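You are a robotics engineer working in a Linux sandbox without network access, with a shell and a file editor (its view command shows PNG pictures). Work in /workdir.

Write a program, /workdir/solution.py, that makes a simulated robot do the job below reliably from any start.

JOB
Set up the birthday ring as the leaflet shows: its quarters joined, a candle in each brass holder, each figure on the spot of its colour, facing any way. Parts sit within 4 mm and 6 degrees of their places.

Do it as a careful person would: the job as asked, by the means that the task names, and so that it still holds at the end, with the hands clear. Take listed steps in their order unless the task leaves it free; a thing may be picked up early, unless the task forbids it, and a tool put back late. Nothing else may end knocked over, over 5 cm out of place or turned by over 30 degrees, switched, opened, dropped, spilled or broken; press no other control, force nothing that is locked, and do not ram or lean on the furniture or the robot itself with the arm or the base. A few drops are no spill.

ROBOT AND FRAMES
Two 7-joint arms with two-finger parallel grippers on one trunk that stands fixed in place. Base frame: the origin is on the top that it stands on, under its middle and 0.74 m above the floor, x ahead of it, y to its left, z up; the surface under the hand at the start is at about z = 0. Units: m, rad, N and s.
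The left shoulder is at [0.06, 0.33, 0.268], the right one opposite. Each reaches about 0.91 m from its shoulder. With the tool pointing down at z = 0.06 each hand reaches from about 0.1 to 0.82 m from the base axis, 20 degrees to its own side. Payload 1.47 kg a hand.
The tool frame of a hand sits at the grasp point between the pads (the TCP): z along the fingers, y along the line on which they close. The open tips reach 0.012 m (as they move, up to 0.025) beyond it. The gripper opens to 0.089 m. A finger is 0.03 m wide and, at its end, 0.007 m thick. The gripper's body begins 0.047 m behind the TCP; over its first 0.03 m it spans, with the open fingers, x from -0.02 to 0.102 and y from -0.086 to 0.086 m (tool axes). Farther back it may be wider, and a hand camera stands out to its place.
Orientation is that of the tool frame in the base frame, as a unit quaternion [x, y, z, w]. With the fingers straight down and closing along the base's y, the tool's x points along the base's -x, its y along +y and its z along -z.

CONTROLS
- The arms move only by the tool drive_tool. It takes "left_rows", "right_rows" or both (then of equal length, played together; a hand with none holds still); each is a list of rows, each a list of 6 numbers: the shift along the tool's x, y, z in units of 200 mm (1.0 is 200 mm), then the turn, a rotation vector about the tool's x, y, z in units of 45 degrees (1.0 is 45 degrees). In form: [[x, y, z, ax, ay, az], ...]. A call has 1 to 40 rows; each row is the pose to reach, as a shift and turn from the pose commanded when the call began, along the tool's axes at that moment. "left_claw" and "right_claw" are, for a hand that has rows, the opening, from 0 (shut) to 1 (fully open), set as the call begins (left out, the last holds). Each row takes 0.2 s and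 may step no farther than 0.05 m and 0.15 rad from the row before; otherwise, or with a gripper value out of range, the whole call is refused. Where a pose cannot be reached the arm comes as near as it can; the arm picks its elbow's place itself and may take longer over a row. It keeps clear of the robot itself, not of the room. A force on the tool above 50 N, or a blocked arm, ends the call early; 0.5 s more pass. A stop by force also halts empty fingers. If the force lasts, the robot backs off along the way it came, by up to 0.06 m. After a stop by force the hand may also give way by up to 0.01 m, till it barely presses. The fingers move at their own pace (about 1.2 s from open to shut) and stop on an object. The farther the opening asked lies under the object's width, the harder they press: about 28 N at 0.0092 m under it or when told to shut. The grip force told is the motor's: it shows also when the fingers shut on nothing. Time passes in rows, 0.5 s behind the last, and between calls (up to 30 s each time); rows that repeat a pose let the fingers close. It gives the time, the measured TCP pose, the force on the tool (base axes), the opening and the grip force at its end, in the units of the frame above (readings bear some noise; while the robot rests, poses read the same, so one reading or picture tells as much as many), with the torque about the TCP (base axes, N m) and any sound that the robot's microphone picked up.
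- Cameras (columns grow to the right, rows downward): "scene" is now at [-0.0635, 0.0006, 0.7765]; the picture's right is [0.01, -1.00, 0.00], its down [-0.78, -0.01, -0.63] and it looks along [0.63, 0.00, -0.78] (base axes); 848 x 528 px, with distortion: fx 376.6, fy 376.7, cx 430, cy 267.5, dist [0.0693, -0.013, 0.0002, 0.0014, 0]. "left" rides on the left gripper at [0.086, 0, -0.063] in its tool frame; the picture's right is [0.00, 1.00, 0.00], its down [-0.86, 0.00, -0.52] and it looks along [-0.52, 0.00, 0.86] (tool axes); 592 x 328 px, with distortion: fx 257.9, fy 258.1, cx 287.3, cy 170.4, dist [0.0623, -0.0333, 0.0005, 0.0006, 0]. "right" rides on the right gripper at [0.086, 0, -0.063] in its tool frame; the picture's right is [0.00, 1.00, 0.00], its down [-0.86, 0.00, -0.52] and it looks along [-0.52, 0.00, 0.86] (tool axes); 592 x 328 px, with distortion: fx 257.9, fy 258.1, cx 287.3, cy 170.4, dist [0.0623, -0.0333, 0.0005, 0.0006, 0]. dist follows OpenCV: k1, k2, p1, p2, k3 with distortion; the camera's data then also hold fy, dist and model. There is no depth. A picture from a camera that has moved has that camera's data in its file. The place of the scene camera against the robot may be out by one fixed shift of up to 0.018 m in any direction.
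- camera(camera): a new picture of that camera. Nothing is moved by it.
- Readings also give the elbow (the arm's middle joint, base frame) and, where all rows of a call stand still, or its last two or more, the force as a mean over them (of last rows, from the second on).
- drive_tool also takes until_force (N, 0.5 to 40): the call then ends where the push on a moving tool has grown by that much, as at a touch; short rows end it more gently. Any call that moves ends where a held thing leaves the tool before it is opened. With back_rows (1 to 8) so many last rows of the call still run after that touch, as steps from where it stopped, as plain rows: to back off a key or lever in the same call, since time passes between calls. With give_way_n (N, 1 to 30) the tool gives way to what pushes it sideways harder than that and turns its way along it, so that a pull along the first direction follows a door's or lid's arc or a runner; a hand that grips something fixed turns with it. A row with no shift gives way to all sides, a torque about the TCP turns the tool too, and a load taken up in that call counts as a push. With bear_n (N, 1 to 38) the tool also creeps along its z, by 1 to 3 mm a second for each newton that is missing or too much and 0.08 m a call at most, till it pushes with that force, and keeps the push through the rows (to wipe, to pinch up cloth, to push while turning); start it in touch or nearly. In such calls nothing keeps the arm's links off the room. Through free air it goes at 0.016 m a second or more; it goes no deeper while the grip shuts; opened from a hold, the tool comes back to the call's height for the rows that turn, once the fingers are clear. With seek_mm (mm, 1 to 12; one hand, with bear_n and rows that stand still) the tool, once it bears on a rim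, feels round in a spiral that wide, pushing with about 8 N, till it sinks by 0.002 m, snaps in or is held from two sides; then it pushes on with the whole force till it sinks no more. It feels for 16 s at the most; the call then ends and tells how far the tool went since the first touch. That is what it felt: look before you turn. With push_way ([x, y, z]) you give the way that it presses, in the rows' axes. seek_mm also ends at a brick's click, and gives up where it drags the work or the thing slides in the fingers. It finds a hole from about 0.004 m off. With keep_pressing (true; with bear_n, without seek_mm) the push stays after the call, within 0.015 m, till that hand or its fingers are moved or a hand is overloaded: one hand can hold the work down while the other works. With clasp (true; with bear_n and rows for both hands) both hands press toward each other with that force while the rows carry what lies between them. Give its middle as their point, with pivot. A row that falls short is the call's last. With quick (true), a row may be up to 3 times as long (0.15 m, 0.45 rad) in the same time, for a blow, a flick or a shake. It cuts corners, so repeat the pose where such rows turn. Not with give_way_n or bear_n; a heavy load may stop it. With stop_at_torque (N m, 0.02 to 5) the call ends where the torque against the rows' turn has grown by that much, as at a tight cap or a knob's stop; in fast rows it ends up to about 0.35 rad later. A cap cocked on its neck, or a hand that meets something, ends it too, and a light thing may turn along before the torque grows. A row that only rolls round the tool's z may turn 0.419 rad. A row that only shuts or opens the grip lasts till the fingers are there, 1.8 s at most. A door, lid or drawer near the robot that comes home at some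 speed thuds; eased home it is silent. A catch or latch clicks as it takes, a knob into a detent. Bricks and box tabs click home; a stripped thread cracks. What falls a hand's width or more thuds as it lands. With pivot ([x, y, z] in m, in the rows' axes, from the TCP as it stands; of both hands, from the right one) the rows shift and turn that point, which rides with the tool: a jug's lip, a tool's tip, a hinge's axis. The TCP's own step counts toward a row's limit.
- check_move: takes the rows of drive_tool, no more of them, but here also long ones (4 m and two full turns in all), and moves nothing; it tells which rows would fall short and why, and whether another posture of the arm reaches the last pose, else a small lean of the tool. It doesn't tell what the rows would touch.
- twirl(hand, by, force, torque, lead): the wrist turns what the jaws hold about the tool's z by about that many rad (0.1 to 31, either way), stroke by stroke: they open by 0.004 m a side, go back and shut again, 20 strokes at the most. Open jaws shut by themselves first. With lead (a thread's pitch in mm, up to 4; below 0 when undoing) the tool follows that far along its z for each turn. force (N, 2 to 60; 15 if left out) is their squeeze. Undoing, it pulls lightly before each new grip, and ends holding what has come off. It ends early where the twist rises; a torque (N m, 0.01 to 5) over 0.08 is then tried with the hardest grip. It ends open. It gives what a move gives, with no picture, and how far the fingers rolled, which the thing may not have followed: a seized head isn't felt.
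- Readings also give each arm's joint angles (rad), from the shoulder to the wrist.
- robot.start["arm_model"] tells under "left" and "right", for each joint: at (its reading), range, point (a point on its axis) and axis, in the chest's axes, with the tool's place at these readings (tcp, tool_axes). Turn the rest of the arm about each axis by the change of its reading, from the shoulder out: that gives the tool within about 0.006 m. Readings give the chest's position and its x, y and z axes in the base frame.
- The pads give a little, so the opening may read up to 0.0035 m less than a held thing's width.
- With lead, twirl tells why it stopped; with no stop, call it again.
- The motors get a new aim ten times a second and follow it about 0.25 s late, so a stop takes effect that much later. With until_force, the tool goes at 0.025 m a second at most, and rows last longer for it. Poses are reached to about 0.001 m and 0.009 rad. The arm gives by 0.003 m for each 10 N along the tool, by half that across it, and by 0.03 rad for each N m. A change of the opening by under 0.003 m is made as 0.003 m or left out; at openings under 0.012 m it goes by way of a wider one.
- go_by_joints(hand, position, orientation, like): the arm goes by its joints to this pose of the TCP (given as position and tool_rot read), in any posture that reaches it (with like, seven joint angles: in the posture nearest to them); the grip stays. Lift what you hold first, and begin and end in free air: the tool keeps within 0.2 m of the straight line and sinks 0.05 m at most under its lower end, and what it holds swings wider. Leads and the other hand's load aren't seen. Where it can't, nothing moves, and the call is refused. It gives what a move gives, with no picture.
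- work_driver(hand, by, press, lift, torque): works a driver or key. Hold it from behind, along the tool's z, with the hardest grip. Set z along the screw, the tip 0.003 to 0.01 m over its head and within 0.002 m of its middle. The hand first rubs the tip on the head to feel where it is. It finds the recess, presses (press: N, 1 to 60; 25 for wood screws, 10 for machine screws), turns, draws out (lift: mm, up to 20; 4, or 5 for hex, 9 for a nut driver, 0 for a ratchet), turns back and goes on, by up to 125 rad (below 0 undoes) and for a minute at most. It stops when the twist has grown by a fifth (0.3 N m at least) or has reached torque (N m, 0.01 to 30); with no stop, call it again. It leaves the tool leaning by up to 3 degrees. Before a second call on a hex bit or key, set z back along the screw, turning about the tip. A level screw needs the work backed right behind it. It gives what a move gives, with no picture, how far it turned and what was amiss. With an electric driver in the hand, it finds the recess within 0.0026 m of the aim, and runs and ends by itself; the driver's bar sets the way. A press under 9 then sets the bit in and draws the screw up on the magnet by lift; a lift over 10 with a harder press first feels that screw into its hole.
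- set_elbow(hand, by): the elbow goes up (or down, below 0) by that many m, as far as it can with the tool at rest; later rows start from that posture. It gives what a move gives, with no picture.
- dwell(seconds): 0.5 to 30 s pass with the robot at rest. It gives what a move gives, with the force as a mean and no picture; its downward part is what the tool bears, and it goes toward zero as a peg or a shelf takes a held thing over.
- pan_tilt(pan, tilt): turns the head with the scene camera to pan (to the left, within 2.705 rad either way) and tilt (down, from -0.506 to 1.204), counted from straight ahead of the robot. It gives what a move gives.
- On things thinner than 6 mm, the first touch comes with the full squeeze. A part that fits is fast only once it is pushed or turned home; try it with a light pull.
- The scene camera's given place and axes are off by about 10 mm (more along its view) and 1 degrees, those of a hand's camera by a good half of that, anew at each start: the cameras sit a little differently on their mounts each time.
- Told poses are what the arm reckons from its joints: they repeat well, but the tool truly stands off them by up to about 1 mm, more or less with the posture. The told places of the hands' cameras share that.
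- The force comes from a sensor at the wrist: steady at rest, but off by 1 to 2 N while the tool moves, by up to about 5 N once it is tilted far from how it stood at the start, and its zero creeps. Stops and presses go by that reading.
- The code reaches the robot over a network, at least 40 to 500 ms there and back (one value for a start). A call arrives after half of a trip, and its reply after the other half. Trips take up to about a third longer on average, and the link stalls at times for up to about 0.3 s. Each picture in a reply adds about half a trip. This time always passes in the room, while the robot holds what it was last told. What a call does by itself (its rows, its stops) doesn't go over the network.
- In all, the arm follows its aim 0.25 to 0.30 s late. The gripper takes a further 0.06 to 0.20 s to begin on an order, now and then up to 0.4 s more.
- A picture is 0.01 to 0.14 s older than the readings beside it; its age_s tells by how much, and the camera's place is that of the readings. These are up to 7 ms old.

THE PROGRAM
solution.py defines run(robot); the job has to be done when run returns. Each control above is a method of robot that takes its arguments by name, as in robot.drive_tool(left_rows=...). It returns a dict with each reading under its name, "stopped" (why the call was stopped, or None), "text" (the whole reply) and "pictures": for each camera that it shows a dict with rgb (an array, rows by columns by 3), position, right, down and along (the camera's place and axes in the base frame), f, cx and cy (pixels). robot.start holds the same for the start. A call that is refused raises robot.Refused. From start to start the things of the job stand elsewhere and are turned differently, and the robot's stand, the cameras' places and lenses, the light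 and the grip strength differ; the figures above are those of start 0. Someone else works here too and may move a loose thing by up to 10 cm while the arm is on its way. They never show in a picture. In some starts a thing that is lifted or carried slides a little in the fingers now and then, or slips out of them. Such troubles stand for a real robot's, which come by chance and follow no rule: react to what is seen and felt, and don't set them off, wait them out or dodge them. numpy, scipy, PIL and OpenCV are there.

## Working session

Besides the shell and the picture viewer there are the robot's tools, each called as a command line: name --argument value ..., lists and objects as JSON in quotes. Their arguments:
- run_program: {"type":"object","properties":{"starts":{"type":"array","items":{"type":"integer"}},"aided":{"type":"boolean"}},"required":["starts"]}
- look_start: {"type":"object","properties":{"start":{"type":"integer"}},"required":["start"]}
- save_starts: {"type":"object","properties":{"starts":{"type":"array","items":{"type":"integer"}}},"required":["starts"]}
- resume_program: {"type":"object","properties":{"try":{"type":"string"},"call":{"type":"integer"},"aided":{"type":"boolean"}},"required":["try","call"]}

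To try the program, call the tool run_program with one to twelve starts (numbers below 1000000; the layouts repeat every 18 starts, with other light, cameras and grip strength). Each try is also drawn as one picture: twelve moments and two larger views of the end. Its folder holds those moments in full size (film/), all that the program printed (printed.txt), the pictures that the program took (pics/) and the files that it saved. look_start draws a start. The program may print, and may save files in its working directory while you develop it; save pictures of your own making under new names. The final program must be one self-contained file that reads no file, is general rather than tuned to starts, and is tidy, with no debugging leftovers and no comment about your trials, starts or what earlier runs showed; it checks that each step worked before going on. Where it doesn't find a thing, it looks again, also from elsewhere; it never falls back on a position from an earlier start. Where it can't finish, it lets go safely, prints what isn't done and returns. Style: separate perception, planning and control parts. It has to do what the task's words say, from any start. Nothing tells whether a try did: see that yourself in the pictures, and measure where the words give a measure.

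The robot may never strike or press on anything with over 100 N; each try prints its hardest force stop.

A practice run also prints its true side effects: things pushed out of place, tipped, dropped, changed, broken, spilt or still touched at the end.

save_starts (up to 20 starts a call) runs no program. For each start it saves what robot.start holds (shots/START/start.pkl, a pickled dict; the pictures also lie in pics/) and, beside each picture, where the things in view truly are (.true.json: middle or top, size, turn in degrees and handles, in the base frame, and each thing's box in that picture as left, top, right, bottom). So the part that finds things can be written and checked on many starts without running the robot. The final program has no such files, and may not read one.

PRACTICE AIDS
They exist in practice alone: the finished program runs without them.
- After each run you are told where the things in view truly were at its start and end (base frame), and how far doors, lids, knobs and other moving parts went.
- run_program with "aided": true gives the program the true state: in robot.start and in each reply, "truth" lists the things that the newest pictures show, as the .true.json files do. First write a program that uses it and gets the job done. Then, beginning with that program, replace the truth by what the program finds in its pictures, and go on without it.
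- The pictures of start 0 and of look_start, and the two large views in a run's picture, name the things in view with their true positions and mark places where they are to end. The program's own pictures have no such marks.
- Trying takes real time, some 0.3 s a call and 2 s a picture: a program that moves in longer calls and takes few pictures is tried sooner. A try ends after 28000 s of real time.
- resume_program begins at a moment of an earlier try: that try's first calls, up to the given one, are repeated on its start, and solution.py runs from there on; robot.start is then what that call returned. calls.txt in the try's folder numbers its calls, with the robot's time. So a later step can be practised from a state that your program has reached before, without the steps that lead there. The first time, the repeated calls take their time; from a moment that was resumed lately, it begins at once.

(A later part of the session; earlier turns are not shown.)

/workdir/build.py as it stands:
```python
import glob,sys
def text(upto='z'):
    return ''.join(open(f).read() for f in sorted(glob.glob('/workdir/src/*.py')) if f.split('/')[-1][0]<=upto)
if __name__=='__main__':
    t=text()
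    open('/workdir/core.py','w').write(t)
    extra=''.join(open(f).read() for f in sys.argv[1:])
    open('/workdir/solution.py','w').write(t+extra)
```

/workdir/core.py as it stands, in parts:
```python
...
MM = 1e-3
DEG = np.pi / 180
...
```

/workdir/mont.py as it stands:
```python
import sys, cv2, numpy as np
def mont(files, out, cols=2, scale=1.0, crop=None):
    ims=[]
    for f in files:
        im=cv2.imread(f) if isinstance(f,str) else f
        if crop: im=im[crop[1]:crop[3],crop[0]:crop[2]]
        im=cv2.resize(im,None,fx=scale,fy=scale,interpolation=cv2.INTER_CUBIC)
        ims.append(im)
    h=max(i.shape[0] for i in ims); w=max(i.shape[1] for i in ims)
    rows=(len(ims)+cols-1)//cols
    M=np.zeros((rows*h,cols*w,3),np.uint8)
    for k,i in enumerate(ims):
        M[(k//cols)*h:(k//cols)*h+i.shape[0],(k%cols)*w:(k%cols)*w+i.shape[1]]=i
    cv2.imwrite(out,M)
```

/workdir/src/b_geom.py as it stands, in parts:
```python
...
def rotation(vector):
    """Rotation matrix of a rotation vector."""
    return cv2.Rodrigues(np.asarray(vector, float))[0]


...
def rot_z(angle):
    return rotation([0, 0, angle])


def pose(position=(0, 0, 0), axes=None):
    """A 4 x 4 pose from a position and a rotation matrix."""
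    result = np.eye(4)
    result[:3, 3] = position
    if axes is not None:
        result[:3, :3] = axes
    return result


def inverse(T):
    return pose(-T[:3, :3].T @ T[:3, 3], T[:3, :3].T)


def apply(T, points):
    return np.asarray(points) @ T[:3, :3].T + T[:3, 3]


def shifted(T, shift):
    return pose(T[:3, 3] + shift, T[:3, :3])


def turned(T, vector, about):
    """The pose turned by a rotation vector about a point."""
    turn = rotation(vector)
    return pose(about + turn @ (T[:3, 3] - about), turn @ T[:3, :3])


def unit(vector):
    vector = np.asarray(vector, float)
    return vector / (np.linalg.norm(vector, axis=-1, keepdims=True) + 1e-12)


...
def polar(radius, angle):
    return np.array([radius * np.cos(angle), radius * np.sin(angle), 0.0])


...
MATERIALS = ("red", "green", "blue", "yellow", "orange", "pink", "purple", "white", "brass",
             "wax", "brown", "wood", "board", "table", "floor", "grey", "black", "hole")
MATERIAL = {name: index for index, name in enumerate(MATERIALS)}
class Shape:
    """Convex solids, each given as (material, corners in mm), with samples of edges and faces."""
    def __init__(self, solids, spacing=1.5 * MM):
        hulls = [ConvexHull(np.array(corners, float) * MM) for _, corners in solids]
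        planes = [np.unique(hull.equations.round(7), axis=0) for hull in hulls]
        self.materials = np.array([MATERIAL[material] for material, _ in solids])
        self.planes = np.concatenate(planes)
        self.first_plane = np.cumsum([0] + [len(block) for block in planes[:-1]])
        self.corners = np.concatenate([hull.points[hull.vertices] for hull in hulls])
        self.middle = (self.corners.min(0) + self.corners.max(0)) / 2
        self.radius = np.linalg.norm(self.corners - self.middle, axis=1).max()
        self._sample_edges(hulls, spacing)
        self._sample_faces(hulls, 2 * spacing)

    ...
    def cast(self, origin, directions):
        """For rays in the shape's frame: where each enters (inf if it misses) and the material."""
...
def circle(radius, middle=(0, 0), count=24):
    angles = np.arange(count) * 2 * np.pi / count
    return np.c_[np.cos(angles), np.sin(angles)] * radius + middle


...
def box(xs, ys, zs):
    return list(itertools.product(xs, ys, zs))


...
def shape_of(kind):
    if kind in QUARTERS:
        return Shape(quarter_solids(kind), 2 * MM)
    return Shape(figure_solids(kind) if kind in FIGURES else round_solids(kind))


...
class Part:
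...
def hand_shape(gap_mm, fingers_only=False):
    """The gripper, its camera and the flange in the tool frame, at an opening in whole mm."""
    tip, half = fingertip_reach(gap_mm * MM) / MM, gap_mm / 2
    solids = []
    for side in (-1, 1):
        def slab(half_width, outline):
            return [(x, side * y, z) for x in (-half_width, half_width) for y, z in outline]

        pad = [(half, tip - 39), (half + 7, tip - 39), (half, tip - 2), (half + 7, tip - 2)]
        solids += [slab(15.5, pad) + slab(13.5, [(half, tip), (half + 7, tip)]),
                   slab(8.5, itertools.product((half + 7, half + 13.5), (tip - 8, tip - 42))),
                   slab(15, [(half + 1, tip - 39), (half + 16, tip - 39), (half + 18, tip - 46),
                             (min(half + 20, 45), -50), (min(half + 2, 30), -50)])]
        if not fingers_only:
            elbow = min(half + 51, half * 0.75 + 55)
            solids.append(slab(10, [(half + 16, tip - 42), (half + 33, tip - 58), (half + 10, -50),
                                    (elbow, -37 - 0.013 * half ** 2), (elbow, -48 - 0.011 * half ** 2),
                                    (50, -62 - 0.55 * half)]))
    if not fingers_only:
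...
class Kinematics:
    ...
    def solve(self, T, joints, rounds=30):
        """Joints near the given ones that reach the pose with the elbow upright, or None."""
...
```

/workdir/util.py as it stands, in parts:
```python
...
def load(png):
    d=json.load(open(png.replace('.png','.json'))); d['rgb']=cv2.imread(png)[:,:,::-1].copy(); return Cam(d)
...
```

```bash
cd /workdir; python3 - <<'E'
s=open('src/b_geom.py').read()
s=s.replace("slab(8.5, itertools.product((half + 7, half + 13.5), (tip - 8, tip - 42))),","slab(8.5, [(half + y, tip - z) for y in (7, 13.5) for z in (8, 42)]),")
open('src/b_geom.py','w').write(s)
E
cat > src/c_colours.py <<'E'

# =============================================================================
# Perception: colours and views
# =============================================================================

COLOURS = ()
E
cat > src/d_view.py <<'E'
TABLE_RGB = np.array([118.0, 148.0, 120.0])
LEVELS = 64


def colour_features(rgb):
    """Two log colour ratios and the log brightness."""
    logs = np.log(np.asarray(rgb, np.float32) + 12)
    return np.stack([logs[..., 0] - logs[..., 1], logs[..., 2] - logs[..., 1], logs.mean(-1)], -1)


@lru_cache(maxsize=None)
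def colour_table():
    """For every colour code, how well it fits each material (0 to 1)."""
    levels = (np.arange(LEVELS) + 0.5) * 320 / LEVELS
    features = colour_features(np.stack(np.meshgrid(levels, levels, levels, indexing="ij"), -1))
    features = features.reshape(-1, 3)
    density = np.zeros((len(features), len(MATERIALS)), np.float32)
    for material, mean, spread in COLOURS:
        root = np.zeros((3, 3))
        root[np.tril_indices(3)] = np.array(spread) / 1000
        distance = (((features - np.array(mean) / 1000) @ np.linalg.inv(root).T) ** 2).sum(1)
        density[:, MATERIAL[material]] += (1 + distance / 10) ** -6.5 / np.prod(np.diag(root))
    ranked = np.sort(density, axis=1)
    rival = np.where(density == ranked[:, -1:], ranked[:, -2:-1], ranked[:, -1:])
    return density / (density + 0.3 * rival + 0.05)


def colour_codes(rgb):
    level = np.clip(rgb * (LEVELS / 320), 0, LEVELS - 1).astype(np.int32)
    return (level[..., 0] * LEVELS + level[..., 1]) * LEVELS + level[..., 2]


def table_gain(rgb):
    """Channel gains that give the green table top its standard colour; None if little is seen."""
    small = cv2.blur(rgb, (5, 5))[::4, ::4].reshape(-1, 3)
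    features, standard = colour_features(small), colour_features(TABLE_RGB)
    green = -(features[:, 0] + features[:, 1]) / 2
    table = ((green > 0.09) & (green < 0.32) & (np.abs(features[:, 0] - features[:, 1]) < 0.28)
             & (features[:, 2] > standard[2] - 0.6))
    return TABLE_RGB / np.median(small[table], axis=0) if table.mean() > 0.02 else None


class Camera:
    """A hand camera's corrections: its true place on the mount, and its colour balance."""

    def __init__(self):
        self.correction = np.eye(4)
        self.gain = np.ones(3)


class View:
    """An undistorted, colour-balanced picture with the poses of its camera and of the hand."""

    def __init__(self, picture, camera, tool, gap):
        self.camera, self.tool, self.gap = camera, tool, gap
        axes = np.array([picture["right"], picture["down"], picture["along"]]).T
        self.told = pose(picture["position"], Rotation.from_matrix(axes).as_matrix())
        self.focal = np.array([picture["f"], picture.get("fy", picture["f"])])
        self.centre = np.array([picture["cx"], picture["cy"]])
        matrix = np.diag([*self.focal, 1])
        matrix[:2, 2] = self.centre
        rgb = np.asarray(picture["rgb"], np.float32)
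        self.size = np.array(rgb.shape[1::-1])
        maps = cv2.initUndistortRectifyMap(matrix, np.array(picture.get("dist", np.zeros(5))),
                                           None, matrix, tuple(self.size), cv2.CV_32FC1)
        rgb = cv2.remap(rgb, *maps, cv2.INTER_CUBIC)
        gain = table_gain(np.maximum(rgb, 0))
        if gain is not None:
            camera.gain = gain
        self.rgb = cv2.GaussianBlur(np.maximum(rgb * camera.gain, 0).astype(np.float32), (0, 0), 0.6)
        self.codes = colour_codes(self.rgb)
        self.valid = ((maps[0] > 2) & (maps[0] < self.size[0] - 3)
                      & (maps[1] > 2) & (maps[1] < self.size[1] - 3))
        self.valid[[0, -1]] = self.valid[:, [0, -1]] = False

    @property
    def T(self):
        return self.told @ self.camera.correction

    @property
    def fingers(self):
        return hand_shape(round(self.gap / MM), True), self.tool

    def project(self, points):
        """Pixels and depths of points in the base frame."""
        local = apply(inverse(self.T), points)
        depth = np.maximum(local[..., 2], 1e-3)
        return local[..., :2] / depth[..., None] * self.focal + self.centre, depth

    def pixels(self, points):
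        """Row and column of each point; what lies outside goes to the border, which isn't valid."""
        uv = np.clip(self.project(points)[0] + 0.5, 0, self.size - 1).astype(np.int32)
        return uv[..., 1], uv[..., 0]

    def cover(self, shape, T, grow=0):
        """The mask of the pixels that a shape covers."""
        mask = np.zeros(self.valid.shape, np.uint8)
        for corners in shape.solid_corners:
            uv, depth = self.project(apply(T, corners))
            if depth.min() > 0.01:
                cv2.fillConvexPoly(mask, cv2.convexHull(uv.round().astype(np.int32)), 1)
        return cv2.dilate(mask, np.ones((2 * grow + 1,) * 2, np.uint8)) > 0

    def hidden(self, points, occluders):
        """Which points lie behind the fingers or behind one of the other (shape, pose) pairs."""
        origin = self.T[:3, 3]
        rays = points - origin
        hidden = np.zeros(len(points), bool)
        for shape, T in [self.fingers, *occluders]:
            towards = apply(T, shape.middle) - origin
            near = np.linalg.norm(np.cross(unit(rays), towards), axis=1) < shape.radius
            if near.any():
                depth, _ = shape.cast(apply(inverse(T), origin), rays[near] @ T[:3, :3])
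                hidden[near] |= depth < 0.995
        return hidden


# =============================================================================
# Perception: fitting a shape's outline to the edges in the pictures
# =============================================================================

@dataclass
class Outline:
    """Points on a shape's visible outline, in its own frame, with the material just inside."""
    points: np.ndarray
    tangents: np.ndarray
    materials: np.ndarray


def visible_outline(view, shape, T, occluders, most=260):
    origin = apply(inverse(T), view.T[:3, 3])
    rays = shape.edge_points - origin
    first, second = shape.edge_normals
    rim = ((first * rays).sum(1) * (second * rays).sum(1) < 0) & (
        shape.edge_materials < MATERIAL["black"]) & view.valid[view.pixels(apply(T, shape.edge_points))]
    rim = np.flatnonzero(rim)
    rim = rim[::1 + len(rim) // (2 * most)]
    rays, tangents, materials = rays[rim], shape.edge_tangents[rim], shape.edge_materials[rim]
    outward = np.cross(rays, tangents)
    sense = np.sign((outward * (first + second)[rim]).sum(1, keepdims=True))
    step = unit(outward) * sense * np.linalg.norm(rays, axis=1, keepdims=True) / view.focal[0]
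    keep = np.ones(len(rim), bool)
    for offset in (-1.8, -0.3, 0.3, 1.8):
        keep &= (shape.cast(origin, rays + offset * step)[1] == materials) == (offset < 0)
    for offset in (-2, 2):
        keep &= ~view.hidden(apply(T, origin + rays + offset * step), occluders)
    return Outline(shape.edge_points[rim][keep], (tangents * sense)[keep], materials[keep])


def match_outline(view, outline, T, reach):
    """Finds the picture's edge across each outline point, within reach pixels.

    Returns the points, the pixels that each moves per metre of shift, the
    pixels by which it should move, and how surely its edge was found.
    """
    points = apply(T, outline.points)
    uv, depth = view.project(points)
    plane = unit(np.cross(points - view.T[:3, 3], outline.tangents @ T[:3, :3].T))
    across = plane @ view.T[:3, :2]
    gradient = plane * (view.focal[0] / depth / np.linalg.norm(across, axis=1))[:, None]
    offsets = np.arange(-reach - 2, reach + 2.1, 0.5)
    grid = (uv[:, None] + unit(across)[:, None] * offsets[:, None]).astype(np.float32)
    rgb = cv2.remap(view.rgb, grid[..., 0], grid[..., 1], cv2.INTER_LINEAR,
                    borderMode=cv2.BORDER_REPLICATE)
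    own = colour_table()[colour_codes(rgb), outline.materials[:, None]]
    before, after = rgb[:, 2:-6], rgb[:, 6:-2]
    contrast = np.linalg.norm((colour_features(after) - colour_features(before)) * (1, 1, 0.45), axis=2)
    inside, outside = np.maximum(own[:, :-8], own[:, 1:-7]), np.minimum(own[:, 8:], own[:, 7:-1])
    evidence = np.sqrt(contrast) * np.sqrt(inside) * (1.15 - outside)
    best = (evidence * (1 - 0.35 * (offsets[4:-4] / reach) ** 2)).argmax(1)
    rows = np.arange(len(best))
    window = rgb[rows[:, None], best[:, None] + np.arange(9)]
    change = window[:, 7:].mean(1) - window[:, :2].mean(1)
    slope = np.maximum(np.einsum("nkc,nc->nk", np.diff(window, axis=1), change), 0) ** 2
    fine = (slope * (np.arange(8) - 3.5)).sum(1) / (slope.sum(1) + 1e-9) * 0.5
    return points, gradient, offsets[4:-4][best] + fine, np.clip(evidence[rows, best] / 0.4 - 0.3, 0, 1)


def edge_equations(view, outline, T, reach, about):
    """Weighted rows (shift, turn about a point) and targets that move an outline onto its edges."""
    points, gradient, miss, sureness = match_outline(view, outline, T, reach)
    weight = np.sqrt(sureness / (1 + (miss / (0.3 * reach)) ** 2) / (1 + len(points) / 60)) / 0.35
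    return np.c_[gradient, np.cross(points - about, gradient)] * weight[:, None], miss * weight


def fit_pose(views, shape, T, sigma, frame=None, occluders=(), reaches=(6, 4, 2.5, 1.5)):
    """The pose that fits the outline best.

    sigma tells how far T may be off: three shifts and three turns in the given
    frame (by default the base's axes at the shape's middle).
    """
    frame = pose(apply(T, shape.middle)) if frame is None else frame
    axes, about = np.kron(np.eye(2), frame[:3, :3]), frame[:3, 3]
    prior, moved = np.diag(1 / np.array(sigma) ** 2), np.zeros(6)
    for reach in reaches:
        outlines = [visible_outline(view, shape, T, occluders) for view in views]
        seen = [pair for pair in zip(views, outlines) if len(pair[1].points) > 5]
        for _ in range(2 if seen else 0):
            rows, targets = map(np.concatenate, zip(*[
                edge_equations(view, outline, T, reach, about) for view, outline in seen]))
            rows = rows @ axes
            step = np.linalg.solve(rows.T @ rows + prior, rows.T @ targets - prior @ moved)
            moved += step
            shift, turn = np.split(axes @ step, 2)
            T, about = shifted(turned(T, turn, about), shift), about + shift
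    return T


def agreement(views, shape, T, occluders=()):
    """How well the pictures bear out a pose, from 0 to 1: by its colours and by its edges."""
    colour, area, edge, length = 0, 0, 0, 0
    pick = slice(None, None, 1 + len(shape.face_points) // 500)
    local, materials = shape.face_points[pick], shape.face_materials[pick]
    points = apply(T, local)
    for view in views:
        origin = apply(inverse(T), view.T[:3, 3])
        facing = (unit(origin - local) * shape.face_normals[pick]).sum(1)
        rows, columns = view.pixels(points)
        seen = np.flatnonzero((facing > 0.1) & view.valid[rows, columns] & (materials < MATERIAL["black"]))
        if len(seen) < 8:
            continue
        seen = seen[(shape.cast(origin, local[seen] - origin)[0] > 0.998)
                    & ~view.hidden(points[seen], occluders)]
        colour += facing[seen] @ colour_table()[view.codes[rows[seen], columns[seen]], materials[seen]]
        area += facing[seen].sum()
        outline = visible_outline(view, shape, T, occluders)
        if len(outline.points):
            _, _, miss, sureness = match_outline(view, outline, T, 3)
            edge += (sureness / (1 + (miss / 1.5) ** 4)).sum()
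            length += len(miss)
    return np.sqrt(colour / (area + 1.0) * edge / (length + 3.0))

E
python3 - <<'E'
s=open('/workdir/src/b_geom.py').read()
s=s.replace("""        self.corners = np.concatenate([hull.points[hull.vertices] for hull in hulls])
""","""        self.solid_corners = [hull.points[hull.vertices] for hull in hulls]
        self.corners = np.concatenate(self.solid_corners)
""")
open('/workdir/src/b_geom.py','w').write(s)
E
cat > dv.py <<'E'
"""development helpers"""
import pickle, glob, json, time, sys
from core import *
import core
from mont import mont
np.set_printoptions(precision=4,suppress=True,linewidth=200)
def toolpose(r,h): return pose(r[h+'_position'],Rotation.from_quat(r[h+'_tool_rot']).as_matrix())
def views_of(log,cams=None):
    cams=cams or {'left':Camera(),'right':Camera()}
    return [View(p,cams[h],toolpose(r,h),r[h+'_finger_gap']) for h,r,p in log],cams
def bgr(v): return np.clip(v.rgb[:,:,::-1],0,255).astype(np.uint8).copy()
def overlay(v,items,s=2,occl=True,crop=None):
    im=cv2.resize(bgr(v),None,fx=s,fy=s,interpolation=cv2.INTER_CUBIC)
    for k,(sh,T) in enumerate(items):
        o=visible_outline(v,sh,T,[it for j,it in enumerate(items) if j!=k] if occl else [])
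        if len(o.points):
            for u in v.project(apply(T,o.points))[0]:
                cv2.circle(im,tuple(((u+.5)*s*16-8).astype(int)),10,(255,255,0),-1,cv2.LINE_AA,4)
    if crop is not None:
        u=((v.project(crop[0])[0]+.5)*s).astype(int); r=crop[1]
        im=cv2.getRectSubPix(im,(2*r,2*r),(float(u[0]),float(u[1])))
    return im
def labels(v,items):
    H,W=v.valid.shape
    uu,vv=np.meshgrid(np.arange(W),np.arange(H))
    d=np.stack([(uu-v.centre[0])/v.focal[0],(vv-v.centre[1])/v.focal[1],np.ones((H,W))],-1)@v.T[:3,:3].T
    dep=np.full((H,W),np.inf); lab=np.full((H,W),-1); own=np.full((H,W),-1)
    for k,(sh,T) in enumerate([*items,v.fingers]):
        m=v.cover(sh,T,1)
        if not m.any(): continue
        dd=d[m]@T[:3,:3]; o=apply(inverse(T),v.T[:3,3])
        z,ma=map(np.concatenate,zip(*[sh.cast(o,dd[i:i+8000]) for i in range(0,len(dd),8000)]))
        b=z<dep[m]; idx=tuple(a[b] for a in np.nonzero(m)); dep[idx]=z[b]; lab[idx]=ma[b]; own[idx]=k
    return lab,own,d
def gmm(X,k,it=25,seed=0):
    from scipy.cluster.vq import kmeans2
    rng=np.random.default_rng(seed); X=X[rng.permutation(len(X))[:30000]].astype(float)
    l=kmeans2(X*[1,1,.4],k,minit='++',seed=seed)[1] if k>1 else np.zeros(len(X),int)
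    R=np.eye(k)[l]; U=np.ones_like(R)
    for _ in range(it):
        out=[];P=[];Us=[]
        for j in range(k):
            w=R[:,j]*U[:,j]; m=w@X/w.sum(); C=((X-m).T*w)@(X-m)/R[:,j].sum()+np.diag([.018,.018,.06])**2
            Lc=np.linalg.cholesky(C); d=(((X-m)@np.linalg.inv(Lc).T)**2).sum(1)
            P.append(R[:,j].mean()*(1+d/10)**-6.5/np.prod(np.diag(Lc))); Us.append(13/(10+d)); out.append((m,Lc,R[:,j].mean()))
        P=np.array(P).T; R=P/P.sum(1,keepdims=True); U=np.array(Us).T
    return out
def write_colours(S,K):
    lines=[]
    for name in MATERIALS:
        if name not in S: continue
        X=np.concatenate(S[name])
        for m,Lc,w in gmm(X,K.get(name,1)):
            print(name,len(X),round(w,2),m)
            if w>0.04: lines.append(f'    ("{name}", {tuple(int(round(a*1000)) for a in m)}, {tuple(int(round(a*1000)) for a in Lc[np.tril_indices(3)])}),')
    open('/workdir/src/c_colours.py','w').write('''
# =============================================================================
# Perception: colours and views
# =============================================================================

# The materials' colours as clusters of colour_features, in thousandths: the
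# mean, and the lower triangle of the covariance's Cholesky root.
COLOURS = (
'''+'\n'.join(lines)+'\n)\n')
E
python3 build.py; cat > boot.py <<'E'
from dv import *
L=pickle.load(open('runs/006_start0/log.pkl','rb'))[:23]+pickle.load(open('runs/005_start0/log.pkl','rb'))
V,cams=views_of(L); X=pickle.load(open('cal1.pkl','rb'))
for h in cams: cams[h].correction=pose(X[h][:3],rotation(X[h][3:]))
def Q(k,c,yaw,z): a=(yaw+90)*DEG; return k,pose(np.array([*c,z])-polar(0.097,a),rot_z(a))
def F(k,x,y,z,yaw): return k,pose((x,y,z),rot_z(yaw*DEG))
W=[Q('blue',(.49,-.002),-138.3,0),Q('green',(.677,-.265),94,.009),Q('red',(.579,-.271),94,.009),Q('yellow',(.482,-.277),94,.009),
F('holder',.657,.177,.006,0),F('holder',.714,.277,0,0),F('holder',.544,.416,0,0),F('holder',.686,.417,0,0),
*[F('candle',x,y,.005,0) for x,y in[(.435,.185),(.437,.247),(.44,.309),(.442,.371)]],
F('four',.511,.244,.006,268),F('boat',.711,.228,0,83),F('fish',.516,.368,.006,268),F('lighthouse',.478,.415,0,31),
F('heart',.509,.182,.006,88),F('star',.5135,.306,.006,88),F('house',.585,.242,.006,88),F('tree',.59,.366,.006,88)]
board=Shape([('board',box((-140,140),(-123,123),(0,19.8)))],0.01),pose((.549,.274,0),rot_z(-2*DEG))
S={}
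ims=[]
for i,v in enumerate(V):
    dz=-0.0015 if L[i][0]=='left' else -0.0005
    items=[(shape_of(k),shifted(T,(0,0,dz))) for k,T in W]+[board]
    lab,own,d=labels(v,items)
    F_=colour_features(v.rgb)
    P=v.T[:3,3]+d*(-v.T[2,3]/np.minimum(d[...,2:],-1e-3))
    free=cv2.erode((lab<0).astype(np.uint8),np.ones((7,7)))>0
    g=free&(P[...,0]>.37)&(P[...,0]<.74)&(abs(P[...,1])<.13)
    lab[g]=MATERIAL['table']; lab[free&(P[...,0]>.78)&(P[...,0]<.9)&(abs(P[...,1])<.3)]=MATERIAL['floor']
    lab[free&(P[...,0]>.3)&(P[...,0]<.55)&(P[...,1]>.47)&(P[...,1]<.6)]=MATERIAL['grey']
    for m,n in enumerate(MATERIALS[:-1]):
        e=(cv2.erode((lab==m).astype(np.uint8),np.ones((5,5)))>0)&v.valid
        if e.any(): f=F_[e]; S.setdefault(n,[]).append(f[::1+len(f)//600])
    if i in (8,22,26,30): ims.append(overlay(v,items[:-1],1.6))
mont(ims,'v/a.png',2,1)
write_colours(S,dict(red=2,green=2,blue=2,yellow=2,brass=3,board=2,table=2,purple=2,pink=1,wood=1))
E
python3 boot.py; python3 build.py
```

```text
red 14673 0.38 [ 0.8026 -0.2365  4.3058]
red 14673 0.62 [ 0.8304 -0.1252  4.623 ]
green 14928 0.78 [-0.6027 -0.5534  4.6284]
green 14928 0.22 [-0.4408 -0.6211  4.1847]
blue 18361 0.2 [-0.4355  0.3365  4.0784]
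blue 18361 0.8 [-0.3652  0.3856  4.7315]
yellow 15438 0.36 [ 0.2259 -1.1744  4.459 ]
yellow 15438 0.64 [ 0.1692 -1.0189  4.8965]
orange 6352 1.0 [ 0.5449 -0.75    4.7149]
pink 10060 1.0 [0.472  0.1469 5.1024]
purple 7228 0.33 [0.3584 0.3827 4.5971]
purple 7228 0.67 [0.3547 0.5648 4.6552]
white 13699 1.0 [-0.0267 -0.0541  5.4362]
brass 7459 0.29 [ 0.2651 -1.114   4.4117]
brass 7459 0.24 [ 0.1463 -0.7537  4.892 ]
brass 7459 0.47 [ 0.0552 -0.9412  4.2222]
wax 12628 1.0 [ 0.2589 -1.0128  4.6891]
brown 688 1.0 [ 0.2675 -0.3266  4.5112]
wood 4452 1.0 [ 0.1679 -0.3407  4.7748]
board 19449 0.21 [ 0.0186 -0.3294  4.5362]
board 19449 0.79 [ 0.071  -0.2544  5.3052]
table 19653 0.69 [-0.2063 -0.1859  4.9842]
table 19653 0.31 [-0.2064 -0.1861  4.9818]
floor 6358 1.0 [ 0.0679 -0.1614  4.8303]
grey 9992 1.0 [-0.0012 -0.1043  4.8834]
black 23247 1.0 [-0.0168 -0.0926  3.8551]
```

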